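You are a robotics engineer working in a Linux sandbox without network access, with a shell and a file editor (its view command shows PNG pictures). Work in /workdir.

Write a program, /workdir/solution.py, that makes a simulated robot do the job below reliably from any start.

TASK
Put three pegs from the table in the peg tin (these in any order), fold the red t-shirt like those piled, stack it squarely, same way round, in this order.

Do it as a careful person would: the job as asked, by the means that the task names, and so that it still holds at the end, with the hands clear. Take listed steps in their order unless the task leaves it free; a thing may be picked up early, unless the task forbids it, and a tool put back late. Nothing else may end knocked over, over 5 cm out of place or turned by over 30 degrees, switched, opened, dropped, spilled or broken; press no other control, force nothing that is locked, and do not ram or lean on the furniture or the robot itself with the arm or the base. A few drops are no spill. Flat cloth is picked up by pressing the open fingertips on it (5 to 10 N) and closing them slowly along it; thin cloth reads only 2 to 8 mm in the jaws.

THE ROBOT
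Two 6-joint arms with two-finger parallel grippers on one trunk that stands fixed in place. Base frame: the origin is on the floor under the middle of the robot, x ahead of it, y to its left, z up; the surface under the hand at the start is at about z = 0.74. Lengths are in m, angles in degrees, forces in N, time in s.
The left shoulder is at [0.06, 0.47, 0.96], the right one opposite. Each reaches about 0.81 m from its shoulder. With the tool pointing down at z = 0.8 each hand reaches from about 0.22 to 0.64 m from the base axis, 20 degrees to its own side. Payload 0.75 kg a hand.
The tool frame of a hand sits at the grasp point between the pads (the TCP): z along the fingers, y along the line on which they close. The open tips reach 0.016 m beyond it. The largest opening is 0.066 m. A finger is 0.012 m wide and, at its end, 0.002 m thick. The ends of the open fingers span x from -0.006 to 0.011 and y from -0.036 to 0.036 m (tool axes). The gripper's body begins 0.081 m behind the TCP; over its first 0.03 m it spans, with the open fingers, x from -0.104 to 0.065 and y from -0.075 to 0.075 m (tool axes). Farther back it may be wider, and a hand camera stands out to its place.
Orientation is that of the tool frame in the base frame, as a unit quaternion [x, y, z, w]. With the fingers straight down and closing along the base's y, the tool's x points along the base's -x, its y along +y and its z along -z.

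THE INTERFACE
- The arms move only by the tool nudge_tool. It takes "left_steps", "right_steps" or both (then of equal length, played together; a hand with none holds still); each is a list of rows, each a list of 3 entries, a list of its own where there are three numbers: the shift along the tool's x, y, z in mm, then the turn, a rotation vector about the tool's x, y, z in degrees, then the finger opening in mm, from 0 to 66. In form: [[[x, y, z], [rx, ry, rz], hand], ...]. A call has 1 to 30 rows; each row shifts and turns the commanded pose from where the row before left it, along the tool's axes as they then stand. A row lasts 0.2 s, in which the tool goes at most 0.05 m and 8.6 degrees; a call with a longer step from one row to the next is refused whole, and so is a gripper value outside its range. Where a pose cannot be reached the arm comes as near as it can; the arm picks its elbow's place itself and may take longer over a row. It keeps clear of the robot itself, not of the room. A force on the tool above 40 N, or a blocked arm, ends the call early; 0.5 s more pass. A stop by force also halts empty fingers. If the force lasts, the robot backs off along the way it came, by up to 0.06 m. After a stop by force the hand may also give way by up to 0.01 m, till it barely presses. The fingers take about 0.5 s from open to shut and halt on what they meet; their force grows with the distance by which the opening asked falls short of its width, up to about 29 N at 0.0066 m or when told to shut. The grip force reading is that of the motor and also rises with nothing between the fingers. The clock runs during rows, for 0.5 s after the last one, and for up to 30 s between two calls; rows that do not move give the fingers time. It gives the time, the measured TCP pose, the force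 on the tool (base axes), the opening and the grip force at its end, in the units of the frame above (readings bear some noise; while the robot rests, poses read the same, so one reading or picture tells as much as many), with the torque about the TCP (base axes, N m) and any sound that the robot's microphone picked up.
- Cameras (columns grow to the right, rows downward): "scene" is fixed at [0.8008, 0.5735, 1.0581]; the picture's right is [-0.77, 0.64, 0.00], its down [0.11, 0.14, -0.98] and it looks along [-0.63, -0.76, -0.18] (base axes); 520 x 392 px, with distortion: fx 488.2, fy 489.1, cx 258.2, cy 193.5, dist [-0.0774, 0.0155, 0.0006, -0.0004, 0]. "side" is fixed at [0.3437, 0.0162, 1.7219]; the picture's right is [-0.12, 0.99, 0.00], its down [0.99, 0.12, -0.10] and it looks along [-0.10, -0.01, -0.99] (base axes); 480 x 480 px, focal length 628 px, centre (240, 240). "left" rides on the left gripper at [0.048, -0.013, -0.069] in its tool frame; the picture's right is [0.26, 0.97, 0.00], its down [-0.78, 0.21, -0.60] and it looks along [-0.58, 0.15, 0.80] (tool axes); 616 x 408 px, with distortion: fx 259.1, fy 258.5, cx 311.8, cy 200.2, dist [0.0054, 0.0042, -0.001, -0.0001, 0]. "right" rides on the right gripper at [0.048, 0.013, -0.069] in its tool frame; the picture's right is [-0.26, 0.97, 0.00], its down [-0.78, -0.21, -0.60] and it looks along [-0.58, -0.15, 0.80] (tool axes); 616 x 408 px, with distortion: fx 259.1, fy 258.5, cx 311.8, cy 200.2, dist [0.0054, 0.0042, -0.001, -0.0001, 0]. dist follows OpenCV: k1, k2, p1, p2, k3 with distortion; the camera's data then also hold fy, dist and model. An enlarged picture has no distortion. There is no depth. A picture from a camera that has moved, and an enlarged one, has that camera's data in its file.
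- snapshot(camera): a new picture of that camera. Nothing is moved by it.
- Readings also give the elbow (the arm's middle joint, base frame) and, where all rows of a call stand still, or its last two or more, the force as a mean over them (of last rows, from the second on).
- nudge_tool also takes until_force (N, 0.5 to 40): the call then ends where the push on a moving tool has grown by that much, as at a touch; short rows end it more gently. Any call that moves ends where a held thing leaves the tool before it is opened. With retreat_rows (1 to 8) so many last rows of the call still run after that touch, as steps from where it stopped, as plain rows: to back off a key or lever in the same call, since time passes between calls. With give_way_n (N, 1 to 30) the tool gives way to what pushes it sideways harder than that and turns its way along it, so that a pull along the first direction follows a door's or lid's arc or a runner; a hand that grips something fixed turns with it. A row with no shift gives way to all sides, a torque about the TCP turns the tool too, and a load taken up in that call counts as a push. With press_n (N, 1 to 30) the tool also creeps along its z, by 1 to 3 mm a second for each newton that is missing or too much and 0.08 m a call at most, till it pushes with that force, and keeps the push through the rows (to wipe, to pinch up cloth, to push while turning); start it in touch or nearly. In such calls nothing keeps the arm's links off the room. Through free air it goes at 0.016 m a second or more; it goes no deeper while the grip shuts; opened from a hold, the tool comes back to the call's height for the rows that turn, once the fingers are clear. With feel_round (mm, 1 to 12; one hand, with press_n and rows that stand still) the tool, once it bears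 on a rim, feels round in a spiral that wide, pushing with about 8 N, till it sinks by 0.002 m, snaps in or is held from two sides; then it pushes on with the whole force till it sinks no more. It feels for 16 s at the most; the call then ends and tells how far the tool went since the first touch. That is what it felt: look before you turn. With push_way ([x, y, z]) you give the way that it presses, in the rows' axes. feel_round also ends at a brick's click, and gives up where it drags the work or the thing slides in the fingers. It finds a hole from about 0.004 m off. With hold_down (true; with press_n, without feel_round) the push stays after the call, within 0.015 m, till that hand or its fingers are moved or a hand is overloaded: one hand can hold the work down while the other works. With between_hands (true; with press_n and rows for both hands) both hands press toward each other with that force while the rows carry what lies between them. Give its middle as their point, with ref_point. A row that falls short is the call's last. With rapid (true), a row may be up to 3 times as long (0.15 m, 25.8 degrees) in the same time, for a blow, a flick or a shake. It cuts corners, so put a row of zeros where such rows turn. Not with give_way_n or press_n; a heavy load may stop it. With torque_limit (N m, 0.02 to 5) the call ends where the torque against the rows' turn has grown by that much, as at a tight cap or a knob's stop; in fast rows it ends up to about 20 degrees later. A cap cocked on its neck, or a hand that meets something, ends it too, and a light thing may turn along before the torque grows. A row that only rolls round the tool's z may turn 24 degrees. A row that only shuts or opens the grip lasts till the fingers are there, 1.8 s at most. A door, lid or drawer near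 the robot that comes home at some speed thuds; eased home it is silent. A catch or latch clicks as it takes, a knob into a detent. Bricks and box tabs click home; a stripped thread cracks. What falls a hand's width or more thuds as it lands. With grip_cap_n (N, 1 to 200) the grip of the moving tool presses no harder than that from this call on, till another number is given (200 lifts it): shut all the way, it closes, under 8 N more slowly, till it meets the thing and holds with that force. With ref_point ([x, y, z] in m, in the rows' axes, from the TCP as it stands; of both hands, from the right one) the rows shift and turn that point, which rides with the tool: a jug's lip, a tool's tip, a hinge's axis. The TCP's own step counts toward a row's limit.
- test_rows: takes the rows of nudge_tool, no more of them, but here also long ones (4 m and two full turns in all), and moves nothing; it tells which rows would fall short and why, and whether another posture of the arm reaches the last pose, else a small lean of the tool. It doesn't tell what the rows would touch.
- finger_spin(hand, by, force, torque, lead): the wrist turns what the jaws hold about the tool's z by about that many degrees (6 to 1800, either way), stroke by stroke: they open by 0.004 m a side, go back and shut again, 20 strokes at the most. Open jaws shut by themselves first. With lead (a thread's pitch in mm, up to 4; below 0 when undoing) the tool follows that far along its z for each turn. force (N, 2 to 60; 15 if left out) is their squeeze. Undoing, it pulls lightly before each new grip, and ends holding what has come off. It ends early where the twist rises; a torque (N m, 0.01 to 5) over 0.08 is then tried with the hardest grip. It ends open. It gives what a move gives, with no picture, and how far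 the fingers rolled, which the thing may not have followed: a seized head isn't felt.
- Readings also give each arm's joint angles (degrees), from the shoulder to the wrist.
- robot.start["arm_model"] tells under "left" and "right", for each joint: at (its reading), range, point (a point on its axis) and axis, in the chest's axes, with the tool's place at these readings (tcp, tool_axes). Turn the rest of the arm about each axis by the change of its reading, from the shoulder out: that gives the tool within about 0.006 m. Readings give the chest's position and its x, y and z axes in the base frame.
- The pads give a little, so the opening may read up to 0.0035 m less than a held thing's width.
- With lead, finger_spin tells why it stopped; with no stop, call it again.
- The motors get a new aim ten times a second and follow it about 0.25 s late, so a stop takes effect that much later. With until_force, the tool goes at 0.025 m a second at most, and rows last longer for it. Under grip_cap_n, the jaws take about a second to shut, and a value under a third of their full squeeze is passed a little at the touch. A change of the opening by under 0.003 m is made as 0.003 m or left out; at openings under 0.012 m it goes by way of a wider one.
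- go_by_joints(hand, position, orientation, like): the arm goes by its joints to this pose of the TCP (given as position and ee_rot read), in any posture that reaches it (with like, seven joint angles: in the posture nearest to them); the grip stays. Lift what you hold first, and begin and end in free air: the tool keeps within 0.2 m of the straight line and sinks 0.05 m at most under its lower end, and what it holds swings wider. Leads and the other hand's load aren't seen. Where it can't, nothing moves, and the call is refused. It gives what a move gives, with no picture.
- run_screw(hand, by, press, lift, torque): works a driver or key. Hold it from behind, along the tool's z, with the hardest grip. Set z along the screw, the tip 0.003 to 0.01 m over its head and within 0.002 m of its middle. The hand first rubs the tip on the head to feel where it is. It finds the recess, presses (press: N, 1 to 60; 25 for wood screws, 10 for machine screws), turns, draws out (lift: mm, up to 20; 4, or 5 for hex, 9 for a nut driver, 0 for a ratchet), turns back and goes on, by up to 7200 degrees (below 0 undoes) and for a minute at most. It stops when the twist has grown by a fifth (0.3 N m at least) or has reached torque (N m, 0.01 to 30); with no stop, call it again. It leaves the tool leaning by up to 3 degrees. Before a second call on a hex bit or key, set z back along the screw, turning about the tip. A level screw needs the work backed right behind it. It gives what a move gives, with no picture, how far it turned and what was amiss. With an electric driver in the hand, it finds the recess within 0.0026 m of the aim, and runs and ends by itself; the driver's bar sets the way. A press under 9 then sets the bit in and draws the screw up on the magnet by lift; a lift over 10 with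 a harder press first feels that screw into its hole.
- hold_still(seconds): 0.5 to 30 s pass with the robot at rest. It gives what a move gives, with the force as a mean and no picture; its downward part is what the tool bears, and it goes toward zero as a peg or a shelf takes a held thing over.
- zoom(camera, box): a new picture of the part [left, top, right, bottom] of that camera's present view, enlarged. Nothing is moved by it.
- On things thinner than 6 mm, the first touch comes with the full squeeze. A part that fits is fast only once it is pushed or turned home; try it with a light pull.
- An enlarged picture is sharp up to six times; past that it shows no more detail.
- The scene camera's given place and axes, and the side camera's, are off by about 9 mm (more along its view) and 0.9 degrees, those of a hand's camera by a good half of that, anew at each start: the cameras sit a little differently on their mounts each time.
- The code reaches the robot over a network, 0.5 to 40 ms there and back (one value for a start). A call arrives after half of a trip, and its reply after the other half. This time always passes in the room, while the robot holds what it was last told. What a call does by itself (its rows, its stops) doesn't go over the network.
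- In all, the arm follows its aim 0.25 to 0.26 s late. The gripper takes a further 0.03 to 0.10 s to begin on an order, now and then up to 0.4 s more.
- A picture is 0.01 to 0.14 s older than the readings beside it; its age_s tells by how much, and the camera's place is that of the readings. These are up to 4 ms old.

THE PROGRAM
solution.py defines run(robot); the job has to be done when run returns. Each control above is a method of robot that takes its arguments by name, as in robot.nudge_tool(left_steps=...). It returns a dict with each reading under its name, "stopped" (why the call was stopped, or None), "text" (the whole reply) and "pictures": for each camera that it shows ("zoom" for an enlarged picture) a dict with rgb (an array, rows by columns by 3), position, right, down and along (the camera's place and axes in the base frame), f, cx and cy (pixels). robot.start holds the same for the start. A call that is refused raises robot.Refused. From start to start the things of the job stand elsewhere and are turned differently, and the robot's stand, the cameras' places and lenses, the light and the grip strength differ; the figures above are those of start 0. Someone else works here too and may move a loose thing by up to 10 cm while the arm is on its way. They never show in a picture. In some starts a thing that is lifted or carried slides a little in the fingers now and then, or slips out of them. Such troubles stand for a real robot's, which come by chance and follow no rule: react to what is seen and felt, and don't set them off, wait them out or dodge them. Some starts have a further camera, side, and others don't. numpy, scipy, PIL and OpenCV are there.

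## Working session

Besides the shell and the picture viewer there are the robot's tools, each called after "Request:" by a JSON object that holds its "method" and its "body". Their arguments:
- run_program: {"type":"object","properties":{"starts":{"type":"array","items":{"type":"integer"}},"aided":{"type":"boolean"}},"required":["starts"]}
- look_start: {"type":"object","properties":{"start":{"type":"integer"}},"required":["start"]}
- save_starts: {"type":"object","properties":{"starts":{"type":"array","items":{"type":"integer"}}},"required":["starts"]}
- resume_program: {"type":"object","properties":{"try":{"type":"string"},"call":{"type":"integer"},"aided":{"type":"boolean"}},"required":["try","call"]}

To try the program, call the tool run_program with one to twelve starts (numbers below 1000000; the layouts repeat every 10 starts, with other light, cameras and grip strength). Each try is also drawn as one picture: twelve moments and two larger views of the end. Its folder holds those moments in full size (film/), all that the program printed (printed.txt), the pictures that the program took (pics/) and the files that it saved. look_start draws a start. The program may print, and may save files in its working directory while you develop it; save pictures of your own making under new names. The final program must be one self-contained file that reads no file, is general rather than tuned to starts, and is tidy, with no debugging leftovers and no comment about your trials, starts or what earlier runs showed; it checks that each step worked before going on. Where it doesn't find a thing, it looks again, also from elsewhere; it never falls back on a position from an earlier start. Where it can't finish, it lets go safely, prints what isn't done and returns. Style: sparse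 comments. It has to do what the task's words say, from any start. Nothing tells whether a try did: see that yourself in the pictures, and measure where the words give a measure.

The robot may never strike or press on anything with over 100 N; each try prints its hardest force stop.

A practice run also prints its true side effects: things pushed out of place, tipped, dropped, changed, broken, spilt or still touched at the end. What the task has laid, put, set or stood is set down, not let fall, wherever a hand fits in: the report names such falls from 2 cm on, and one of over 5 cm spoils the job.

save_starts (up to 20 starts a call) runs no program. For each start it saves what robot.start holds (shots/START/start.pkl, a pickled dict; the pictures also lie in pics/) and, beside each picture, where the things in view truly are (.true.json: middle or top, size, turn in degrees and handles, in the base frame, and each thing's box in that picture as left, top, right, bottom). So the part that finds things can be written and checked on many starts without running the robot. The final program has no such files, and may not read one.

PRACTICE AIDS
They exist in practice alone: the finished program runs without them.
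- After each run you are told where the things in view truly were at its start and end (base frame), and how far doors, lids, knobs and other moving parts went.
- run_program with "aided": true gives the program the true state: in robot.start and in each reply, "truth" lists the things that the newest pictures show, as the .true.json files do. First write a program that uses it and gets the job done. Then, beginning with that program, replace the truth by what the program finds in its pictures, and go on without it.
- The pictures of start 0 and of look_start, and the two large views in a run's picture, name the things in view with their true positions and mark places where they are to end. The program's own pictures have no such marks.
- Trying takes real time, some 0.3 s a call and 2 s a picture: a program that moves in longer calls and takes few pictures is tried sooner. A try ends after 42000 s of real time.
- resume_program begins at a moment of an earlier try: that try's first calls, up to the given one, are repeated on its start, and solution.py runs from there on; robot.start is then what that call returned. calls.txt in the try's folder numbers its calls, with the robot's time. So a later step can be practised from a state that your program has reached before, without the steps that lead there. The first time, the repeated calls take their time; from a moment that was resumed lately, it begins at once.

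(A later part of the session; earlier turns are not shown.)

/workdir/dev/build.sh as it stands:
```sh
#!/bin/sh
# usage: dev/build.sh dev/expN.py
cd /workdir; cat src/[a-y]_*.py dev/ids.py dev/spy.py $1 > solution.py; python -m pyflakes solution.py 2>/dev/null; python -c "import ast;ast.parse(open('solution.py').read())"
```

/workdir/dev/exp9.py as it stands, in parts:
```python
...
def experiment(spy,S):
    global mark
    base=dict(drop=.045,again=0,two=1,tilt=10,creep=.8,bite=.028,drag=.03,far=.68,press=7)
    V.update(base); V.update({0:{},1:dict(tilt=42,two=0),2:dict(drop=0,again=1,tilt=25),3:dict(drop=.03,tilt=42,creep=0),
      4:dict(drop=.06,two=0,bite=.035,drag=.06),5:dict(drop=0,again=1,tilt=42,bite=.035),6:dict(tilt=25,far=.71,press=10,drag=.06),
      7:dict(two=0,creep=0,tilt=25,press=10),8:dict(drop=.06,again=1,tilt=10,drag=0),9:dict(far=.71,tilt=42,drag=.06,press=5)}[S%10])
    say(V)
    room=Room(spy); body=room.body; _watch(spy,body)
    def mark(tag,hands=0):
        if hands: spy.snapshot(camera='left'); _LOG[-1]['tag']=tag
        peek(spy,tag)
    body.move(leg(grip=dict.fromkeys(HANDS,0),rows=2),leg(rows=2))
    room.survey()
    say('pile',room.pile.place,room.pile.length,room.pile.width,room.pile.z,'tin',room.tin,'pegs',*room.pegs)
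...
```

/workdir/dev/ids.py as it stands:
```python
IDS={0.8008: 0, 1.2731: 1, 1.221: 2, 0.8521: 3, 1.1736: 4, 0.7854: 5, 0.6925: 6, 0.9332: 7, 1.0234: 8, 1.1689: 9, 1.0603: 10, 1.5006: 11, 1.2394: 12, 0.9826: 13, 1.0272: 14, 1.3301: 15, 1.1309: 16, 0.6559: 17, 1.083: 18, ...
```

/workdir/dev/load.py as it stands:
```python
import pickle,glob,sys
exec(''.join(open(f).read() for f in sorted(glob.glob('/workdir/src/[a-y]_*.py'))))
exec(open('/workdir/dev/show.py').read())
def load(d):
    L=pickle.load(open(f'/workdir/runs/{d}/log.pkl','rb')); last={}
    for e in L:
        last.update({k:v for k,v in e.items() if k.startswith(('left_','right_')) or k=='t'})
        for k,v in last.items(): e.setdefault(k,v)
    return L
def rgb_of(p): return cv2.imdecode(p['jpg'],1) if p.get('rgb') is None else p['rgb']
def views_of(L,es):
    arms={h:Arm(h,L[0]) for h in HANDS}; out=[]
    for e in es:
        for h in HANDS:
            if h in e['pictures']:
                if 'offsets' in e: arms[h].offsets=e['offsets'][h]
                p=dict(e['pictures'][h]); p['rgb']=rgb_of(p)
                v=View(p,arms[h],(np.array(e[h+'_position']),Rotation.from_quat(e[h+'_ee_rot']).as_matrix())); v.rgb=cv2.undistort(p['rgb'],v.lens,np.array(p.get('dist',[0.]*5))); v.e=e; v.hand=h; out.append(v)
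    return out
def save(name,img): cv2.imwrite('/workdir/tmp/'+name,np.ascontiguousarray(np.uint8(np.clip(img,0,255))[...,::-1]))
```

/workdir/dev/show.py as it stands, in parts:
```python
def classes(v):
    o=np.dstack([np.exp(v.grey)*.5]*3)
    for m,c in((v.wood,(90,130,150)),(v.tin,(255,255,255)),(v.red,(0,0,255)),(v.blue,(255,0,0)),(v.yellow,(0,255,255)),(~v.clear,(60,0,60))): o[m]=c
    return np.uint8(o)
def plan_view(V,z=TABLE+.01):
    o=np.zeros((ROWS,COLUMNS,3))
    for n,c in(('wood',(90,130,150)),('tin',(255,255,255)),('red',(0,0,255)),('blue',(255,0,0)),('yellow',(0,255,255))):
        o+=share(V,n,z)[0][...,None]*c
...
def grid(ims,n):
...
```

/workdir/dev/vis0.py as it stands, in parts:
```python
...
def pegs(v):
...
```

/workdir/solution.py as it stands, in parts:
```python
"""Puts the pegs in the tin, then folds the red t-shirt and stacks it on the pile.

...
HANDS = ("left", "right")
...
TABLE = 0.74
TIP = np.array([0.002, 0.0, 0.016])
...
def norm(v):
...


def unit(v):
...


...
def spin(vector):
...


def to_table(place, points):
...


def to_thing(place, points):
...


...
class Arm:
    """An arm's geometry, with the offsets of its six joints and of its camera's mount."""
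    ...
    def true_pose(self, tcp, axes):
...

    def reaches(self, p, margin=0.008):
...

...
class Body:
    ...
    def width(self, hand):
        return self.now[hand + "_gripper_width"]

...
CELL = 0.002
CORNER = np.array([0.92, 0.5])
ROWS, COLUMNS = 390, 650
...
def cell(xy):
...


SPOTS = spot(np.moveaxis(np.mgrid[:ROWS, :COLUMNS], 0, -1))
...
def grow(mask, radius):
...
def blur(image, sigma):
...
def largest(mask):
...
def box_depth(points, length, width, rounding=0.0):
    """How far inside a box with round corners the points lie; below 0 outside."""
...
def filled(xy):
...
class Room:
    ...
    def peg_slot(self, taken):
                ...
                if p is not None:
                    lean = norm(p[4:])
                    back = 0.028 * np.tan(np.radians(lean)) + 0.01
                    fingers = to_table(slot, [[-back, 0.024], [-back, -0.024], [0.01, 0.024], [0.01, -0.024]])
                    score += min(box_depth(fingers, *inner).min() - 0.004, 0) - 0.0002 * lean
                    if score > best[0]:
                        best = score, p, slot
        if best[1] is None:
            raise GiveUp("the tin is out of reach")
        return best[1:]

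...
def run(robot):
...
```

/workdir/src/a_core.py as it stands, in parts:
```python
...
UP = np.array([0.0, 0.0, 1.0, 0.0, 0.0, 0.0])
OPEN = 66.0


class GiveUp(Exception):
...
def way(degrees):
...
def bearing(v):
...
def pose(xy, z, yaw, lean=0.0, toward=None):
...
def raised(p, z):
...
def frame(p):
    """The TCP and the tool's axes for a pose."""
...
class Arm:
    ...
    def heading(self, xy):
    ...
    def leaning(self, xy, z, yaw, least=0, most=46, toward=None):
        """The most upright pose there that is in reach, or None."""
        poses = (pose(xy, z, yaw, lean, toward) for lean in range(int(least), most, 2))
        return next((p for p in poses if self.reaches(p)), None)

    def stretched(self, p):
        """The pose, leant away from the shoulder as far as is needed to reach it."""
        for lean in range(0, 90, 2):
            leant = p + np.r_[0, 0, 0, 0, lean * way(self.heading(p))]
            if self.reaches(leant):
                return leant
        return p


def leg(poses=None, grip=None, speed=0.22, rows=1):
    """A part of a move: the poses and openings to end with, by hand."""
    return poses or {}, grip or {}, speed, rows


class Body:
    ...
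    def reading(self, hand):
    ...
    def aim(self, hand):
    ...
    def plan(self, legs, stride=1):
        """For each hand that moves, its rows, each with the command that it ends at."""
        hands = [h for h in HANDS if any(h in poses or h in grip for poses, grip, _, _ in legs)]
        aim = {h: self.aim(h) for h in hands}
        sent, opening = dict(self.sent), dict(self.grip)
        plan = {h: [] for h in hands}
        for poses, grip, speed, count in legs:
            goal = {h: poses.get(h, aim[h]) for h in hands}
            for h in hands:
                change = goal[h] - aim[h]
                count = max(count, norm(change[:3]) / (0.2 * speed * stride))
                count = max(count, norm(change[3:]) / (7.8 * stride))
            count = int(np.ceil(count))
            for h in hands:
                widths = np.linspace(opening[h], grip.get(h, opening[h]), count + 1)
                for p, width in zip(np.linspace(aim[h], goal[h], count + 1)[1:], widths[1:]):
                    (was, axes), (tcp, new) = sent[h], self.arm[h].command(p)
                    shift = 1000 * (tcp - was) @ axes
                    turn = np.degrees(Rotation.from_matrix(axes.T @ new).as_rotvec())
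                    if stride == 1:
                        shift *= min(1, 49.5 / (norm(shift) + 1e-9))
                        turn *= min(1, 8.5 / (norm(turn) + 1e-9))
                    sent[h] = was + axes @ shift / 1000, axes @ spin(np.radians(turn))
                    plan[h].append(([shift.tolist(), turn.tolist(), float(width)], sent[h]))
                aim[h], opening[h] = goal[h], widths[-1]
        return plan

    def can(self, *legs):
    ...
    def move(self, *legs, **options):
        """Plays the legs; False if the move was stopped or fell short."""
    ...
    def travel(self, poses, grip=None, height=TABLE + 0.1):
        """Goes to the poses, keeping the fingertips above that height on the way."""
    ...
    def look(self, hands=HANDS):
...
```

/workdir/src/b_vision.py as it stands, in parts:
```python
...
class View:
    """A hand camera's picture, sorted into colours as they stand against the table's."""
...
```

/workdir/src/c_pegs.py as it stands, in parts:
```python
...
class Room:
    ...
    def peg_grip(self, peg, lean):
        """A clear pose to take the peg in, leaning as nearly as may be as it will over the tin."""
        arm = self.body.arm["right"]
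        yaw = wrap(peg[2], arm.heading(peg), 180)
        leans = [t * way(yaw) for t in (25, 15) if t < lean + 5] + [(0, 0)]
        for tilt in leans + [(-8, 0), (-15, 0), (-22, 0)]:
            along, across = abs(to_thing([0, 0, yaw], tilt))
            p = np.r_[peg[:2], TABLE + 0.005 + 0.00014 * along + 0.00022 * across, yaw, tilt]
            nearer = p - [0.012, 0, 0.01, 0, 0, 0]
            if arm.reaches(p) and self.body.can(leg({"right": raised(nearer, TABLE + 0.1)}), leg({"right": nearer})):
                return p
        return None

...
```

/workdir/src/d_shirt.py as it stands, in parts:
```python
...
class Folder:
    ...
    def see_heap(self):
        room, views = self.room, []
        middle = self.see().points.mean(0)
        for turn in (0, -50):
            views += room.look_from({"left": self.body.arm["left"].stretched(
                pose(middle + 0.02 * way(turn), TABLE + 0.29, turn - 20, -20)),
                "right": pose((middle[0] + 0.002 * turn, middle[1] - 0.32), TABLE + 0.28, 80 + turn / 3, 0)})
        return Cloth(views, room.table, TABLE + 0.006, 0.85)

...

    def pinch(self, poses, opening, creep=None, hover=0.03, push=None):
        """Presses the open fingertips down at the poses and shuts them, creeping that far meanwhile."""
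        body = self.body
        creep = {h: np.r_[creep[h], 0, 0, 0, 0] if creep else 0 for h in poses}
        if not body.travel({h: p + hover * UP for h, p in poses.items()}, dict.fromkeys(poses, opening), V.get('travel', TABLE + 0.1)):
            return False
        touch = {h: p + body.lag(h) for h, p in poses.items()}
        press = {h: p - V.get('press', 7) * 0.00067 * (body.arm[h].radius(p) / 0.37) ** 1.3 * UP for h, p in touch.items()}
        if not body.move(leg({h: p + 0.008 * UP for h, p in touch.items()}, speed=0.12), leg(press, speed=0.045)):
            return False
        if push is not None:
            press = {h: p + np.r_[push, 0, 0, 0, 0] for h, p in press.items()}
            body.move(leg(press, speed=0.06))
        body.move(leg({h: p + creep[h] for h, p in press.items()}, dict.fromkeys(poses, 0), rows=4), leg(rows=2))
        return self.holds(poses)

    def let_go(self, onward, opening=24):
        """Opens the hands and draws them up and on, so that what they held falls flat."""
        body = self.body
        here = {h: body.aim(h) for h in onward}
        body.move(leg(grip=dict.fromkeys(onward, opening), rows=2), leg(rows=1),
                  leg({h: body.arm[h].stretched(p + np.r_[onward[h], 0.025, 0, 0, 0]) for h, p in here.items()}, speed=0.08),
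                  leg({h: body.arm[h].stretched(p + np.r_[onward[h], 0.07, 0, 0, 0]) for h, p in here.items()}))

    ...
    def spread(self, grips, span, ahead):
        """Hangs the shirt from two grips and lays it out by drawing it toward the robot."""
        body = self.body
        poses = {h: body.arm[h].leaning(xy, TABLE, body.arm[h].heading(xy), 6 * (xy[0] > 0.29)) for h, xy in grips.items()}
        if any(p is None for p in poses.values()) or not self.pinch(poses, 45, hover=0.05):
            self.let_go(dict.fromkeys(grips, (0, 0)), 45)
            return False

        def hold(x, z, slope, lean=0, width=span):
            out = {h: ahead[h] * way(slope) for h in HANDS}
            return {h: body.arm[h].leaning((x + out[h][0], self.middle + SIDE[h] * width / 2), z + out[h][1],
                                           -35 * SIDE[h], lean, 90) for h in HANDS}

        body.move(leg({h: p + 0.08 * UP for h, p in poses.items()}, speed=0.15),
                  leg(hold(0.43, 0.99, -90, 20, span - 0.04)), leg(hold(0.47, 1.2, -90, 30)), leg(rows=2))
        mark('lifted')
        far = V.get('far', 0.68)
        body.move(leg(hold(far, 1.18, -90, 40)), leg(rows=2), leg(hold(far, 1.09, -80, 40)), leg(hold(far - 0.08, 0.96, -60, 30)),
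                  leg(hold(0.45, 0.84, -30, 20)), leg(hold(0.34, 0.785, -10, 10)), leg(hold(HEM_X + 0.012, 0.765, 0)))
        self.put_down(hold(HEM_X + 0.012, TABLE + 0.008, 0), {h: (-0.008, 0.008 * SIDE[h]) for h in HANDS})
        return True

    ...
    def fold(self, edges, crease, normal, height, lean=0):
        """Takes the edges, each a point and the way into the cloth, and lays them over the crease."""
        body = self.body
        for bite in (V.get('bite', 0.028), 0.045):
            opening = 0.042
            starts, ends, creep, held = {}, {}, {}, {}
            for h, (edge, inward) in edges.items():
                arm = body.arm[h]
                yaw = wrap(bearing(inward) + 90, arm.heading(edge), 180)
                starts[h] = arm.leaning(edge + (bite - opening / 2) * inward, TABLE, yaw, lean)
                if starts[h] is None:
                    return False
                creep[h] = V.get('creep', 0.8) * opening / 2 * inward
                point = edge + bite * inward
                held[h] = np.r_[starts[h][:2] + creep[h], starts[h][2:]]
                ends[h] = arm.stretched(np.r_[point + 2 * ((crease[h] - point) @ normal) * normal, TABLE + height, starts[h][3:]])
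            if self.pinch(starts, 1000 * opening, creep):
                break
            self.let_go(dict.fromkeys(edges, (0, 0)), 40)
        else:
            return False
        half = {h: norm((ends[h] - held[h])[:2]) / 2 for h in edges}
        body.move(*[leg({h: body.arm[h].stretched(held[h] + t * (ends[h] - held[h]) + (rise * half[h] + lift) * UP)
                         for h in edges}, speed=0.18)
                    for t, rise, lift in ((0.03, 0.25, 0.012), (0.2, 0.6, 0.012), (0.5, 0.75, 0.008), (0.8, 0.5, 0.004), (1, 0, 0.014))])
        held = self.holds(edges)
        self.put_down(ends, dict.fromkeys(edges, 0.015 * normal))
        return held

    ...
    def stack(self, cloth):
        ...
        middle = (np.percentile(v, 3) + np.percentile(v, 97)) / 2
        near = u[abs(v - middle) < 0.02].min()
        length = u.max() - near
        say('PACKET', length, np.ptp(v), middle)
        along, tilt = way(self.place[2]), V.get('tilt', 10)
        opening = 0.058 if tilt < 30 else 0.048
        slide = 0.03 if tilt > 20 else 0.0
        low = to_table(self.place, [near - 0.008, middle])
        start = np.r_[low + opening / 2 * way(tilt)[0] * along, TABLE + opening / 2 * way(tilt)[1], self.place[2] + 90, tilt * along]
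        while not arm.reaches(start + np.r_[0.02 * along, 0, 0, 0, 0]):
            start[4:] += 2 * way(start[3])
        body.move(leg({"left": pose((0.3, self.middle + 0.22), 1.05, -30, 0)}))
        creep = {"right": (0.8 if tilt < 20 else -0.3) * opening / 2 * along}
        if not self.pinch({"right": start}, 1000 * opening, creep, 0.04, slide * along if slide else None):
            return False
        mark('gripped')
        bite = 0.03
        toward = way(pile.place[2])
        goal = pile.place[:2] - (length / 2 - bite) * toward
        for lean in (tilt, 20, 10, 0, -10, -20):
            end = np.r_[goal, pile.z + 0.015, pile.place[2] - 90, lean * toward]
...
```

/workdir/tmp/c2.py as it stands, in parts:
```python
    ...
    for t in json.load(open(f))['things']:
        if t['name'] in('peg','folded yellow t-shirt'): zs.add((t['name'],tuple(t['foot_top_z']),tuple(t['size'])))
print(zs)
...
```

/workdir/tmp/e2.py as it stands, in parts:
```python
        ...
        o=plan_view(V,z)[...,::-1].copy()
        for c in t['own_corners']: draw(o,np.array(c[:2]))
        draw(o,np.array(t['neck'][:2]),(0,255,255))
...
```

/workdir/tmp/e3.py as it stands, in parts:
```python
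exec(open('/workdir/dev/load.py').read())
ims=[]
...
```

```bash
cd /workdir; cat > dev/fake.py <<'E'
# dry run of solution.py against a kinematic stub with drawn pictures (catches typos and reach problems)
import json,os,importlib.util,time
exec(open('/workdir/dev/load.py').read())
def tips(p,R): return p+R@TIP
class Fake:
    class Refused(Exception): pass
    def __init__(s,k,slip=()):
        s.start=pickle.load(open(f'/workdir/shots/{k}/start.pkl','rb')); s.slip=slip; s.takes=0
        T={(t['name'],tuple(t['centre'])):t for f in sorted(glob.glob(f'/workdir/shots/{k}/pics/*.true.json')) for t in json.load(open(f))['things'] if 'centre' in t}
        get=lambda n:[np.r_[t['centre'][:2],t.get('yaw',0)] for t in T.values() if t['name']==n]
        s.pegs=get('peg'); s.tin=get('peg tin')[0]; s.pile=get('folded yellow t-shirt')[0]+[0,0,90]
        t=[t for t in T.values() if t['name']=='red t-shirt'][0]; oc=np.array(t['own_corners'])[:,:2]; c=np.array(t['centre'][:2])
        s.cloth=SPOTS[filled(cv2.convexHull(np.float32([oc[1],oc[0]+.35*(oc[0]-c),c+.09*unit(2*c-oc[0]-oc[1]),oc[2]]))[:,0])]; s.cz=TABLE+.004
        s.o=dict(s.start); s.arm={h:Arm(h,s.start) for h in HANDS}; s.held={}; s.g={h:66 for h in HANDS}
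        s.P={h:(np.array(s.o[h+'_position']),Rotation.from_quat(s.o[h+'_ee_rot']).as_matrix()) for h in HANDS}
        s.mount={}
        for h in HANDS:
            p=s.start['pictures'][h]; t,R=s.P[h]; s.mount[h]=(R.T@(p['position']-t),R.T@np.array([p['right'],p['down'],p['along']]).T)
        rng=np.random.default_rng(k); s.wood=np.exp(blur(rng.normal(size=(ROWS,COLUMNS)),2)*.6)[...,None]*[170,158,137.]
        s.wood[(SPOTS[...,0]<.18)|(SPOTS[...,1]>.34)]=(60,60,60)
        s.pics=dict(s.start['pictures']); s.start['pictures']=dict(s.pics,**{h:s.snapshot(h)['pictures'][h] for h in HANDS})
    def snapshot(s,camera):
        if camera not in HANDS: return {'pictures':{camera:s.pics[camera]},'text':'','stopped':None}
        t,R=s.P[camera]; p=dict(s.pics[camera]); C=t+R@s.mount[camera][0]; A=R@s.mount[camera][1]
        K=np.array([[p['f'],0,p['cx']],[0,p['fy'],p['cy']],[0,0,1]]); im=np.full((408,616,3),60,np.float32)
        def put(col,mask,z):
            H=np.array([[0,-CELL,CORNER[0]],[-CELL,0,CORNER[1]],[0,0,z]]); H[:,2]-=C
            mask=mask&(SPOTS@A[:2,2]>C@A[:,2]-z*A[2,2]+.02)
            m=cv2.warpPerspective(np.float32(mask),K@A.T@H,(616,408))[...,None]
            if np.ndim(col)==3: col=cv2.warpPerspective(np.float32(col),K@A.T@H,(616,408))
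            im[:]=im*(1-m)+m*col
        box=lambda p,l,w,r=0: box_depth(to_thing(p,SPOTS),l,w,r)
        put(s.wood,np.ones((ROWS,COLUMNS),bool),TABLE); d=box(s.tin,.138,.108,.012)
        put((170,175,175),d>0,TABLE+.004)
        for z in(.008,.016): put((40,90,200),np.any([box(q,.08,.017)>0 for q in s.pegs],0),TABLE+z)
        for z in(.01,.02,.03): put((170,175,175),(d>0)&(d<.008),TABLE+z)
        put((230,235,235),(d>0)&(d<.004),TABLE+.04)
        m=box(s.pile,.229,.189)>0; put((40,90,200),m,TABLE+.012)
        put((200,180,80),m,TABLE+.034); put((160,144,64),m&(abs(norm(SPOTS-to_table(s.pile,[.12,0]))-.05)<.002),TABLE+.04)
        m=np.zeros((ROWS,COLUMNS),bool); i=np.clip(np.rint(cell(s.cloth)).astype(int),0,[ROWS-1,COLUMNS-1]); m[i[:,0],i[:,1]]=1
        put((190,80,80),grow(grow(m,2),-2),s.cz)
        real=s.pics[camera]['rgb']; f=largest(grow(real.mean(2)<70,-4)&(np.arange(616)<300))|largest(grow(real.mean(2)<70,-4)&(np.arange(616)>320)); f[:110]=0; im[f]=30
        p.update(rgb=np.uint8(im.clip(0,255)),position=C.tolist(),right=A[:,0].tolist(),down=A[:,1].tolist(),along=A[:,2].tolist(),dist=[0.]*5)
        return {'pictures':{camera:p},'text':'','stopped':None}
    def bad(s,h,p,R):
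        a=s.arm[h]; return not a.reaches(a.true_pose(p,R),-.002) or (tips(p,R)[2]<.8 and (p-.081*R[:,2])[0]<.225)
    def test_rows(s,**k):
        for h in HANDS:
            p,R=s.P[h]
            for d,r,g in k.get(h+'_steps',[]):
                p=p+R@d/1000; R=R@spin(np.radians(r))
                if s.bad(h,p,R): return {'text':'would fall short'}
        return {'text':'every row is in reach'}
    def hold_still(s,seconds): return s.o
    def nudge_tool(s,**k):
        hs=[h for h in HANDS if h+'_steps' in k]; n=len(k[hs[0]+'_steps']); assert 0<n<=30; text=''; m=3 if k.get('rapid') else 1
        for i in range(n):
            for h in hs:
                d,r,g=k[h+'_steps'][i]; p,R=s.P[h]
                assert norm(d)<=50*m and norm(r)<=8.6*m and 0<=g<=66,(d,r,g)
                p=p+R@d/1000; R=R@spin(np.radians(r))
                if s.bad(h,p,R): text='out of reach'; print('  REACH',h,s.arm[h].true_pose(p,R).round(3)); continue
                s.P[h]=p,R; t=tips(p,R); yaw=s.arm[h].true_pose(p,R)[3]; H=s.held.get(h)
                if g==0 and s.g[h]>0:
                    for j,q in enumerate(s.pegs):
                        if norm(q[:2]-t[:2])<.015 and t[2]<TABLE+.02: s.held[h]=dict(kind='peg',j=j,yaw=yaw-q[2],w=.0147)
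                    if h not in s.held and abs(box_depth(to_thing(s.tin,t[:2]),.138,.108))<.012 and t[2]<TABLE+.04: s.held[h]=dict(kind='tin',off=s.tin[:2]-t[:2],w=.002)
                    if h not in s.held and norm(s.cloth-t[:2]).min()<.015 and t[2]<s.cz+.02:
                        s.takes+=1
                        if s.takes not in s.slip: s.held[h]=dict(kind='cloth',at=t[:2],top=0,w=.003,yaw=yaw)
                elif H and g>0:
                    del s.held[h]
                    if H['kind']=='peg': s.pegs[H['j']]=np.r_[t[:2],yaw-H['yaw']]
                    if H['kind']=='tin': s.tin[:2]=t[:2]+H['off']
                    if H['kind']=='cloth':
                        mv=t[:2]-H['at']
                        if H['top']>1.15:
                            if h=='left': s.cloth=SPOTS[filled(to_table([t[0]+.388,t[1]-.147,-2],SHIRT))]
                        elif H['top']>1.0:
                            q=to_thing([*H['at'],H['yaw']-90],s.cloth)*[1,-1]; s.cloth=to_table([*t[:2],yaw+90],q); s.cz=TABLE+.055
                        elif norm(mv)>.02:
                            e=(s.cloth-(t[:2]+H['at'])/2)@unit(mv); f=(e<0)&(norm(s.cloth-H['at'])<.24); s.cloth[f]-=2*e[f,None]*unit(mv)
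                elif H and H['kind']=='cloth': H['top']=max(H['top'],t[2])
                s.g[h]=g
            if text: break
        o=dict(s.o,text=text,stopped=None,t=round(s.o['t']+.5+.2*n,1),pictures={})
        for h in HANDS:
            p,R=s.P[h]; o[h+'_position']=(p+[0,0,max(TABLE-tips(p,R)[2],0)]).tolist(); o[h+'_ee_rot']=Rotation.from_matrix(R).as_quat().tolist()
            o[h+'_gripper_width']=max(s.g[h]/1000,s.held.get(h,{}).get('w',0))
        s.o=o; return o
for k in sys.argv[1].split(','):
    os.system(f'rm -rf /workdir/runs/fake{k}; mkdir /workdir/runs/fake{k}'); os.chdir(f'/workdir/runs/fake{k}')
    sp=importlib.util.spec_from_file_location('s','/workdir/solution.py'); m=importlib.util.module_from_spec(sp); sp.loader.exec_module(m)
    r=Fake(int(k),[int(x) for x in sys.argv[2:]]); t0=time.time(); m.run(r)
    q=to_thing(r.pile,r.cloth); print(k,'sim',r.o['t'],'real',round(time.time()-t0),'cloth',q.min(0).round(3),q.max(0).round(3),'pegs in',sum(box_depth(to_thing(r.tin,p[:2]),.13,.1)>0 for p in r.pegs))
E
dev/build.sh dev/exp9.py; (timeout 550 python dev/fake.py 0,2,4 > tmp/f0.txt 2>&1 &  timeout 550 python dev/fake.py 1,3,7 > tmp/f1.txt 2>&1; wait); cat tmp/f0.txt tmp/f1.txt; grep -v "^#\|^  " runs/fake0/log.txt
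```

```text
^^^^^^^^
  File "/workdir/solution.py", line 1203, in experiment
    room.survey()
    ~~~~~~~~~~~^^
  File "/workdir/solution.py", line 607, in survey
    views = [View(body.now["pictures"][h], body.arm[h], body.reading(h)) for h in HANDS]
                  ~~~~~~~~~~~~~~~~~~~~^^^
KeyError: 'left'

0 sim 1.3 real 0 cloth [-0.039  0.47 ] [0.151 0.661] pegs in 0
^^^^^^^^
  File "/workdir/solution.py", line 1203, in experiment
    room.survey()
    ~~~~~~~~~~~^^
  File "/workdir/solution.py", line 607, in survey
    views = [View(body.now["pictures"][h], body.arm[h], body.reading(h)) for h in HANDS]
                  ~~~~~~~~~~~~~~~~~~~~^^^
KeyError: 'left'

2 sim 1.3 real 0 cloth [0.174 0.48 ] [0.359 0.663] pegs in 0
^^^^^^^^
  File "/workdir/solution.py", line 1203, in experiment
    room.survey()
    ~~~~~~~~~~~^^
  File "/workdir/solution.py", line 607, in survey
    views = [View(body.now["pictures"][h], body.arm[h], body.reading(h)) for h in HANDS]
                  ~~~~~~~~~~~~~~~~~~~~^^^
KeyError: 'left'

4 sim 1.3 real 0 cloth [-0.275  0.383] [-0.078  0.562] pegs in 0
^^^^^^^^
  File "/workdir/solution.py", line 1203, in experiment
    room.survey()
    ~~~~~~~~~~~^^
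  File "/workdir/solution.py", line 607, in survey
    views = [View(body.now["pictures"][h], body.arm[h], body.reading(h)) for h in HANDS]
                  ~~~~~~~~~~~~~~~~~~~~^^^
KeyError: 'left'

1 sim 1.3 real 0 cloth [-0.196  0.488] [-0.018  0.687] pegs in 0
^^^^^^^^
  File "/workdir/solution.py", line 1203, in experiment
    room.survey()
    ~~~~~~~~~~~^^
  File "/workdir/solution.py", line 607, in survey
    views = [View(body.now["pictures"][h], body.arm[h], body.reading(h)) for h in HANDS]
                  ~~~~~~~~~~~~~~~~~~~~^^^
KeyError: 'left'

3 sim 1.3 real 0 cloth [-0.142  0.499] [0.039 0.692] pegs in 0
^^^^^^^^
  File "/workdir/solution.py", line 1203, in experiment
    room.survey()
    ~~~~~~~~~~~^^
  File "/workdir/solution.py", line 607, in survey
    views = [View(body.now["pictures"][h], body.arm[h], body.reading(h)) for h in HANDS]
                  ~~~~~~~~~~~~~~~~~~~~^^^
KeyError: 'left'

7 sim 1.3 real 0 cloth [-0.056  0.414] [0.115 0.615] pegs in 0
{'drop': 0.045, 'again': 0, 'two': 1, 'tilt': 10, 'creep': 0.8, 'bite': 0.028, 'drag': 0.03, 'far': 0.68, 'press': 7}
Traceback (most recent call last):
KeyError: 'left'
```

```bash
cd /workdir; python - <<'E'
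s=open('src/c_pegs.py').read()
s=s.replace('''        views = [View(body.now["pictures"][h], body.arm[h], body.reading(h)) for h in HANDS]
''','''        body.move(leg(grip=dict.fromkeys(HANDS, OPEN), rows=2))
        views = body.look()
''')
open('src/c_pegs.py','w').write(s)
E
wc -l src/*; dev/build.sh dev/exp9.py; (timeout 550 python dev/fake.py 0,2,4 > tmp/f0.txt 2>&1 &  timeout 550 python dev/fake.py 1,3,7 > tmp/f1.txt 2>&1; wait); cat tmp/f0.txt tmp/f1.txt | cut -c1-200 | tail -50; grep -v "^#\|^  " runs/fake0/log.txt
```

```text
  253 src/a_core.py
  333 src/b_vision.py
  290 src/c_pegs.py
  267 src/d_shirt.py
 1143 total
  REACH right [4.0100e-01 4.8000e-02 8.8000e-01 5.6611e+01 4.4030e+00 6.6800e+00]
  REACH right [4.0100e-01 4.8000e-02 8.8000e-01 5.6611e+01 4.4030e+00 6.6800e+00]
  REACH right [4.0100e-01 4.8000e-02 8.8000e-01 5.6611e+01 4.4030e+00 6.6800e+00]
0 sim 107.9 real 38 cloth [-0.039  0.47 ] [0.151 0.661] pegs in 0
2 sim 197.0 real 45 cloth [-0.125 -0.098] [0.112 0.097] pegs in 0
  REACH right [4.2900e-01 5.4000e-02 7.3000e-01 5.4809e+01 8.0680e+00 1.1439e+01]
  REACH right [4.2900e-01 5.4000e-02 7.3000e-01 5.4807e+01 8.0680e+00 1.1438e+01]
  REACH right [4.2900e-01 5.4000e-02 7.3000e-01 5.4807e+01 8.0680e+00 1.1438e+01]
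4 sim 116.1 real 41 cloth [-0.275  0.383] [-0.078  0.562] pegs in 3
1 sim 191.3 real 41 cloth [-0.119 -0.098] [0.12  0.097] pegs in 0
  REACH right [ 0.338  0.129  0.73  65.135  8.409 18.146]
  REACH right [ 0.338  0.13   0.73  65.189  8.393 18.154]
  REACH right [ 0.338  0.13   0.73  65.189  8.393 18.154]
3 sim 119.5 real 44 cloth [-0.142  0.499] [0.039 0.692] pegs in 3
  REACH left [  0.208   0.2     0.79  -61.252   0.      0.   ]
  REACH left [  0.208   0.2     0.79  -61.252   0.      0.   ]
  REACH left [  0.208   0.2     0.79  -61.252   0.      0.   ]
7 sim 112.1 real 39 cloth [-0.056  0.414] [0.115 0.615] pegs in 0
{'drop': 0.045, 'again': 0, 'two': 1, 'tilt': 10, 'creep': 0.8, 'bite': 0.028, 'drag': 0.03, 'far': 0.68, 'press': 7}
pile [ 0.38  -0.444  1.081] 0.232 0.191 0.782 tin [ 4.86000e-01 -1.13000e-01  1.47946e+02] pegs [  0.39   -0.256 166.625] [ 0.368 -0.157 85.814] [ 0.299 -0.151 75.064]
stowed True
middle 0.0
corners [[0.332 0.212]
 [0.398 0.028]]
corners [[0.332 0.212]
 [0.398 0.028]]
corners [[0.332 0.212]
 [0.398 0.028]]
```

```bash
cd /workdir; python - <<'E'
exec(open('/workdir/dev/load.py').read())
import json
for k in range(10):
    t=[t for f in sorted(glob.glob(f'/workdir/shots/{k}/pics/*.true.json')) for t in json.load(open(f))['things'] if t['name']=='red t-shirt'][0]
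    oc=np.array(t['own_corners'])[:,:2]; print(k,t['centre'][:2],oc[0],oc[1],bearing(oc[1]-oc[0]).round())
E
grep "^left\|^right" runs/007_start1/log.txt | cut -c1-190 | sed -n '1,20p'
```

```text
0 [0.431, 0.148] [0.406 0.057] [0.33  0.216] 116.0
1 [0.376, 0.122] [0.3   0.064] [0.337 0.237] 78.0
2 [0.389, 0.129] [0.326 0.058] [0.329 0.235] 89.0
3 [0.429, 0.186] [0.35  0.134] [0.398 0.304] 74.0
4 [0.451, 0.157] [0.434 0.064] [0.344 0.216] 121.0
5 [0.414, 0.184] [0.339 0.125] [0.373 0.299] 79.0
6 [0.356, 0.101] [0.311 0.018] [0.274 0.191] 102.0
7 [0.294, 0.139] [0.264 0.049] [0.198 0.213] 112.0
8 [0.431, 0.138] [0.382 0.057] [0.353 0.231] 99.0
9 [0.348, 0.241] [0.323 0.15 ] [0.247 0.31 ] 115.0
left 0 0 0.26 left hand would fall short: row 1, 2 (row 1: the arm would meet the other arm; short by 0.02 m and 6.0 degrees; no clear posture reaches the last pose from here; it does with t
left 0 0 0.24 left hand would fall short: row 2 (row 2: the arm would meet the other arm; short by 0.13 m and 0.0 degrees; another posture of the arm reaches the last pose)
left 0 0 0.22 left hand would fall short: row 2 (row 2: the arm would meet the other arm; short by 0.078 m and 0.0 degrees; no clear posture reaches the last pose from here; it does with the
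left 0 0 0.2 left hand would fall short: row 2 (row 2: the arm would meet the robot's body; short by 0.008 m and 0.0 degrees; no clear posture reaches the last pose from here; it does with t
left 0 0 0.18 left hand would fall short: row 2 (row 2: the arm would meet the robot's body; short by 0.039 m and 0.0 degrees; no clear posture reaches the last pose from here)
left 90 0 0.26 left hand would fall short: row 1, 2 (row 1: the arm would meet the other arm; short by 0.046 m and 17.0 degrees; no clear posture reaches the last pose from here; it does wit
left 90 0 0.24 left hand would fall short: row 1, 2 (row 1: the arm would meet the other arm; short by 0.053 m and 19.0 degrees; no clear posture reaches the last pose from here; it does wit
left 90 0 0.22 left hand would fall short: row 1, 2 (row 1: the arm would meet the other arm; short by 0.059 m and 20.0 degrees; no clear posture reaches the last pose from here; it does wit
left 90 0 0.2 left hand would fall short: row 1, 2 (row 1: the arm would meet the other arm; short by 0.062 m and 20.0 degrees; no clear posture reaches the last pose from here)
left 90 0 0.18 left hand would fall short: row 1, 2 (row 1: the arm would meet the other arm; short by 0.06 m and 18.0 degrees; no clear posture reaches the last pose from here)
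left 60 20 0.26 left hand would fall short: row 1, 2 (row 1: the arm would meet the other arm; short by 0.004 m and 1.0 degrees; no clear posture reaches the last pose from here; it does wit
left 60 20 0.24 left hand would fall short: row 1, 2 (row 1: the arm would meet the other arm; short by 0.014 m and 2.0 degrees; no clear posture reaches the last pose from here; it does wit
left 60 20 0.22 left hand would fall short: row 1, 2 (row 1: the arm would meet the other arm; short by 0.017 m and 3.0 degrees; no clear posture reaches the last pose from here; it does wit
left 60 20 0.2 left hand would fall short: row 2 (row 2: the arm would meet the robot's body; short by 0.062 m and 0.0 degrees; no clear posture reaches the last pose from here)
left 60 20 0.18 left hand would fall short: row 2 (row 2: the arm would meet the robot's body; short by 0.08 m and 0.0 degrees; no clear posture reaches the last pose from here)
left 80 30 0.26 every row is in reach
left 80 30 0.24 left hand would fall short: row 2 (row 2: the arm would meet the robot's body; short by 0.022 m and 0.0 degrees; no clear posture reaches the last pose from here; it does wit
left 80 30 0.22 left hand would fall short: row 2 (row 2: the arm would meet the robot's body; short by 0.034 m and 0.0 degrees; no clear posture reaches the last pose from here; it does wit
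left 80 30 0.2 left hand would fall short: row 2 (row 2: the arm would meet the robot's body; short by 0.062 m and 0.0 degrees; no clear posture reaches the last pose from here)
left 80 30 0.18 left hand would fall short: row 2 (row 2: the arm would meet the robot's body; short by 0.08 m and 0.0 degrees; no clear posture reaches the last pose from here)
```

```bash
cd /workdir; python - <<'E'
import re
s=open('src/a_core.py').read()
a=s.index('    def stretched'); b=s.index('def leg(')
s=s[:a]+'''    def eased(self, p):
        """The pose, leant as far as is needed to reach it and to keep the hand off the robot's base."""
        room = p[0] - BASE_EDGE + max(p[2] - 0.86, 0)
        most = np.degrees(np.arcsin(np.clip(room / 0.1, -0.6, 1)))
        p = np.r_[p[:4], min(p[4], most), p[5]]
        leant = (p + np.r_[0, 0, 0, 0, lean * way(self.heading(p))] for lean in range(0, 90, 2))
        return next((q for q in leant if self.reaches(q)), p)


'''+s[b:]
s=s.replace('OPEN = 66.0\n','OPEN = 66.0\nBASE_EDGE = 0.245\n')
s=s.replace("goal = {h: poses.get(h, aim[h]) for h in hands}","goal = {h: self.arm[h].eased(poses[h]) if h in poses else aim[h] for h in hands}")
s=s.replace('''        return next((p for p in poses if self.reaches(p)), None)

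    def eased''','''        return next((p for p in poses if self.reaches(p - 0.012 * UP, 0.014)), None)

    def eased''')
open('src/a_core.py','w').write(s)

s=open('src/c_pegs.py').read()
s=s.replace('''        for tilt in leans + [(-8, 0), (-15, 0), (-22, 0)]:
            along, across = abs(to_thing([0, 0, yaw], tilt))
            p = np.r_[peg[:2], TABLE + 0.005 + 0.00014 * along + 0.00022 * across, yaw, tilt]
            nearer = p - [0.012, 0, 0.01, 0, 0, 0]
            if arm.reaches(p) and self.body.can(leg({"right": raised(nearer, TABLE + 0.1)}), leg({"right": nearer})):
                return p
''','''        for tilt in leans + [(-10, 0), (-20, 0), (-30, 0)]:
            p = np.r_[peg[:2], TABLE, yaw, tilt]
            p[4:] = arm.eased(p - [0.008, 0, 0, 0, 0, 0])[4:]
            p[2] += 0.005 + abs(to_thing([0, 0, yaw], p[4:])) @ [0.00014, 0.00022]
            lower = p - [0.008, 0, 0.01, 0, 0, 0]
            if arm.reaches(p) and self.body.can(leg({"right": raised(lower, TABLE + 0.1)}), leg({"right": lower})):
                return p
''')
open('src/c_pegs.py','w').write(s)

s=open('src/d_shirt.py').read()
s=s.replace('''self.body.arm["left"].stretched(
                pose(middle + 0.02 * way(turn), TABLE + 0.29, turn - 20, -20)),''','''pose(middle + 0.02 * way(turn), TABLE + 0.29, turn - 20, -20),''')
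s=s.replace("body.arm[h].stretched(p + np.r_[onward[h], 0.025, 0, 0, 0])","p + np.r_[onward[h], 0.025, 0, 0, 0]").replace("body.arm[h].stretched(p + np.r_[onward[h], 0.07, 0, 0, 0])","p + np.r_[onward[h], 0.07, 0, 0, 0]")
s=s.replace("body.arm[h].stretched(held[h] + t * (ends[h] - held[h]) + (rise * half[h] + lift) * UP)","held[h] + t * (ends[h] - held[h]) + (rise * half[h] + lift) * UP")
s=s.replace(".stretched(",".eased(")
s=s.replace('''        if not body.travel({h: p + hover * UP for h, p in poses.items()}''','''        tilt = {h: opening / 2000 * abs(frame(p)[1][2, 1]) * UP for h, p in poses.items()}
        poses = {h: p + tilt[h] for h, p in poses.items()}
        if not body.travel({h: p + hover * UP for h, p in poses.items()}''').replace("p + creep[h] for h, p in press","p + creep[h] - tilt[h] for h, p in press")
s=s.replace('''        poses = {h: body.arm[h].leaning(xy, TABLE, body.arm[h].heading(xy), 6 * (xy[0] > 0.29)) for h, xy in grips.items()}
        if any(p is None for p in poses.values()) or not self.pinch(poses, 45, hover=0.05):''','''        poses = {h: self.grip_at(h, xy, body.arm[h].heading(xy) * np.clip((xy[0] - 0.21) / 0.04, 0, 1))
                 for h, xy in grips.items()}
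        if not self.pinch(poses, 45, hover=0.05):''')
s=s.replace('''    def pinch(self''','''    def grip_at(self, hand, xy, yaw, lean=0):
        """A pose at the table with the fingertips as level as reach allows."""
        arm = self.body.arm[hand]
        level = arm.leaning(xy, TABLE, yaw, lean)
        return arm.eased(pose(xy, TABLE, yaw, lean) if level is None else level)

    def pinch(self''')
s=s.replace('''                starts[h] = arm.leaning(edge + (bite - opening / 2) * inward, TABLE, yaw, lean)
                if starts[h] is None:
                    return False
''','''                starts[h] = self.grip_at(h, edge + (bite - opening / 2) * inward, yaw, lean)
''')
s=s.replace("TABLE + opening / 2 * way(tilt)[1], self","TABLE, self").replace("(0.8 if tilt < 20 else -0.3)","(0.8 if tilt < 20 else -0.3 if tilt < 30 else -0.6)")
s=s.replace("        while not arm.reaches(start + np.r_[0.02 * along, 0, 0, 0, 0]):","        while not arm.reaches(start + np.r_[0.03 * along, -0.012, 0, 0, 0]) and norm(start[4:]) < 55:")
open('src/d_shirt.py','w').write(s)
E
dev/build.sh dev/exp9.py; (timeout 570 python dev/fake.py 0,2,4,6,8 > tmp/f0.txt 2>&1 &  timeout 570 python dev/fake.py 1,3,7,5,9 > tmp/f1.txt 2>&1; wait); cat tmp/f0.txt tmp/f1.txt | cut -c1-200 | tail -50; grep -v "^#\|^  " runs/fake0/log.txt
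```

```text
0 sim 177.6 real 41 cloth [-0.129 -0.098] [0.108 0.097] pegs in 0
2 sim 197.4 real 41 cloth [-0.125 -0.098] [0.112 0.097] pegs in 0
4 sim 104.9 real 40 cloth [-0.514 -0.016] [-0.04   0.425] pegs in 3
6 sim 175.7 real 43 cloth [-0.125 -0.099] [0.112 0.097] pegs in 0
  REACH left [  0.37    0.037   0.985   0.    -11.761   0.   ]
8 sim 107.5 real 41 cloth [-0.274  0.156] [0.206 0.59 ] pegs in 3
1 sim 191.5 real 41 cloth [-0.111 -0.098] [0.127 0.097] pegs in 0
3 sim 187.4 real 42 cloth [-0.037  0.294] [0.218 0.517] pegs in 0
7 sim 200.9 real 43 cloth [-0.13  -0.109] [0.116 0.107] pegs in 0
5 sim 192.6 real 44 cloth [-0.11  -0.098] [0.127 0.097] pegs in 0
9 sim 176.5 real 42 cloth [-0.11  -0.099] [0.127 0.097] pegs in 0
{'drop': 0.045, 'again': 0, 'two': 1, 'tilt': 10, 'creep': 0.8, 'bite': 0.028, 'drag': 0.03, 'far': 0.68, 'press': 7}
pile [ 0.38  -0.444  1.081] 0.232 0.191 0.782 tin [ 4.86000e-01 -1.13000e-01  1.47946e+02] pegs [  0.39   -0.256 166.625] [ 0.368 -0.157 85.814] [ 0.299 -0.151 75.064]
stowed True
middle 0.0
corners [[0.332 0.212]
 [0.398 0.028]]
LOCATE [ 0.671  0.    -2.154] [ 6.710e-01  1.000e-03 -1.805e+00] [ 0.671 -0.    -2.22 ] [ 6.710e-01  1.000e-03 -2.045e+00] len 0.4 band 1.0 all 1.0 False
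SIDE -1 [-0.097 -0.245] [-0.4   -0.153]
side True
refit [ 6.710e-01  1.000e-03 -2.045e+00] [ 6.710e-01  1.000e-03 -2.022e+00]
collar [ 6.710e-01  1.000e-03 -1.793e+00]
SIDE 1 [-0.096  0.242] [-0.399  0.152]
side True
collar [ 0.671 -0.    -2.295]
HEM -0.0 0.093 -0.403 -0.001
hem True
PACKET 0.235 0.196 -0.0
END [  0.293  -0.446   0.797 -88.919   9.998   0.189]
stack True
```

```bash
cd /workdir; for k in 4 8 3; do echo == $k; grep -v "^#\|^  " runs/fake$k/log.txt | cut -c1-200 | tail -12; done; grep -B1 -A2 FAILED runs/fake8/log.txt | cut -c1-160 | head; grep -A2 "spread<\|pinch<" runs/fake4/log.txt | cut -c1-120 | head -24
```

```text
== 4
{'drop': 0.06, 'again': 0, 'two': 0, 'tilt': 10, 'creep': 0.8, 'bite': 0.035, 'drag': 0.06, 'far': 0.68, 'press': 7}
pile [  0.491  -0.375 -12.995] 0.232 0.191 0.782 tin [ 0.724 -0.215 -2.413] pegs [  0.332  -0.123 110.768] [ 0.351 -0.191  3.831] [ 0.277 -0.193 90.046]
stowed True
middle 0.0
corners [[0.346 0.212]
 [0.428 0.034]]
LOCATE [3.1600e-01 7.7000e-02 9.3162e+01] [3.0200e-01 9.0000e-02 9.0005e+01] [3.2500e-01 7.0000e-02 9.1436e+01] [3.0200e-01 9.0000e-02 9.4475e+01] len 0.422 band 0.998 all 0.972 False
not flat
== 8
{'drop': 0.06, 'again': 1, 'two': 1, 'tilt': 10, 'creep': 0.8, 'bite': 0.028, 'drag': 0, 'far': 0.68, 'press': 7}
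pile [ 0.466 -0.4   17.987] 0.231 0.191 0.782 tin [ 0.469 -0.159 57.023] pegs [ 0.351 -0.148 99.035] [ 0.321 -0.228  4.335] [ 0.274 -0.14  76.146]
stowed True
middle 0.0
corners [[0.352 0.228]
 [0.364 0.03 ]]
LOCATE [ 0.303  0.138 95.316] [ 0.287  0.151 93.777] [ 0.295  0.13  96.097] [ 0.287  0.151 96.794] len 0.422 band 1.0 all 0.983 False
again {'left': array([-0.40966231,  0.14470926]), 'right': array([-0.41160456, -0.14763311])}
LOCATE [ 0.303  0.138 95.316] [ 0.287  0.151 93.777] [ 0.295  0.13  96.097] [ 0.287  0.151 96.794] len 0.422 band 1.0 all 0.983 False
not flat
== 3
SIDE -1 [-0.098 -0.246] [-0.4   -0.153]
side True
refit [ 0.671  0.002 -1.962] [ 6.710e-01  1.000e-03 -1.975e+00]
collar [ 0.671  0.002 -1.491]
SIDE 1 [-0.096  0.242] [-0.399  0.152]
side True
collar [ 0.671  0.002 -1.757]
HEM 0.0 0.104 -0.403 -0.001
hem True
PACKET 0.241 0.217 -0.0
END [  0.331  -0.386   0.797 -94.899  41.847  -3.587]
stack True
again {'left': array([-0.40966231,  0.14470926]), 'right': array([-0.41160456, -0.14763311])}
#113 pinch<spread rows 13 t 103.0 real 41 FAILED None 
     l [0.192, -0.273, 0.79] [-0.0, -32.0, 0.0] e [198.0, 344.0, 213.0] F [-0.2, 0.6, -0.1] w 62.5 
     r [0.482, -0.24, 0.79] [29.0, -0.0, 0.0] e [-39.0, 75.0, 195.0] F [0.0, -0.1, -0.5] w 60.8
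#96 pinch<spread rows 10 t 87.1 real 39  
     l [0.357, 0.204, 0.79] [-42.0, 0.0, 0.0] e [0.0, 0.0, 0.0] F [-0.1, -0.6, -0.2] w 45.0 
     r [0.429, 0.054, 0.79] [55.0, 9.0, 13.0] e [0.0, 0.0, 0.0] F [-0.2, -0.3, 0.3] w 45.0
#97 pinch<spread rows 4 t 88.4 real 39  
     l [0.357, 0.204, 0.735] [-42.0, 0.0, 0.0] e [0.0, -0.0, 5.0] F [-0.1, -0.6, -0.2] w 45.0 
     r [0.429, 0.054, 0.73] [55.0, 9.0, 13.0] e [0.0, 0.0, 10.0] F [-0.2, -0.3, 0.3] w 45.0
#98 pinch<spread rows 6 t 90.1 real 39  
     l [0.357, 0.204, 0.735] [-42.0, 0.0, 0.0] e [0.0, -0.0, 5.0] F [-0.1, -0.6, -0.2] w 3.0 
     r [0.429, 0.054, 0.73] [55.0, 9.0, 13.0] e [0.0, 0.0, 10.0] F [-0.2, -0.3, 0.3] w 3.0
#99 spread<heap rows 15 t 93.6 real 39  
     l [0.47, 0.147, 1.2] [-35.0, 26.0, -18.0] e [0.0, 0.0, 0.0] F [-0.1, -0.6, -0.2] w 3.0 
     r [0.47, -0.148, 1.14] [35.0, 25.0, 17.0] e [0.0, 0.0, 0.0] F [-0.2, -0.3, 0.3] w 3.0
#102 spread<heap rows 24 t 98.9 real 39  
     l [0.282, 0.148, 0.765] [-35.0, 0.0, 0.0] e [0.0, 0.0, 0.0] F [-0.1, -0.6, -0.2] w 3.0 
     r [0.342, -0.148, 0.765] [35.0, 0.0, -0.0] e [0.0, 0.0, 0.0] F [-0.2, -0.3, 0.3] w 3.0
```

```bash
cd /workdir; sed -i "s/H\['top'\]>1.15/H['top']>1.11/" dev/fake.py; sed -i "s/press=5)}\[S%10\])/press=5),10:dict(drop=.03,two=0,tilt=25,drag=.09),11:dict(again=1,tilt=42,creep=.4,far=.64)}[S])/" dev/exp9.py; dev/build.sh dev/exp9.py; (timeout 570 python dev/fake.py 4,10 > tmp/f0.txt 2>&1 &  timeout 570 python dev/fake.py 8,11 > tmp/f1.txt 2>&1; wait); cat tmp/f0.txt tmp/f1.txt | cut -c1-200 | tail
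```

```text
4 sim 197.9 real 42 cloth [-0.129 -0.098] [0.109 0.098] pegs in 3
10 sim 196.3 real 37 cloth [-0.125 -0.098] [0.112 0.098] pegs in 0
8 sim 195.0 real 43 cloth [-0.127 -0.098] [0.109 0.098] pegs in 3
11 sim 194.6 real 39 cloth [-0.113 -0.104] [0.129 0.103] pegs in 0
```

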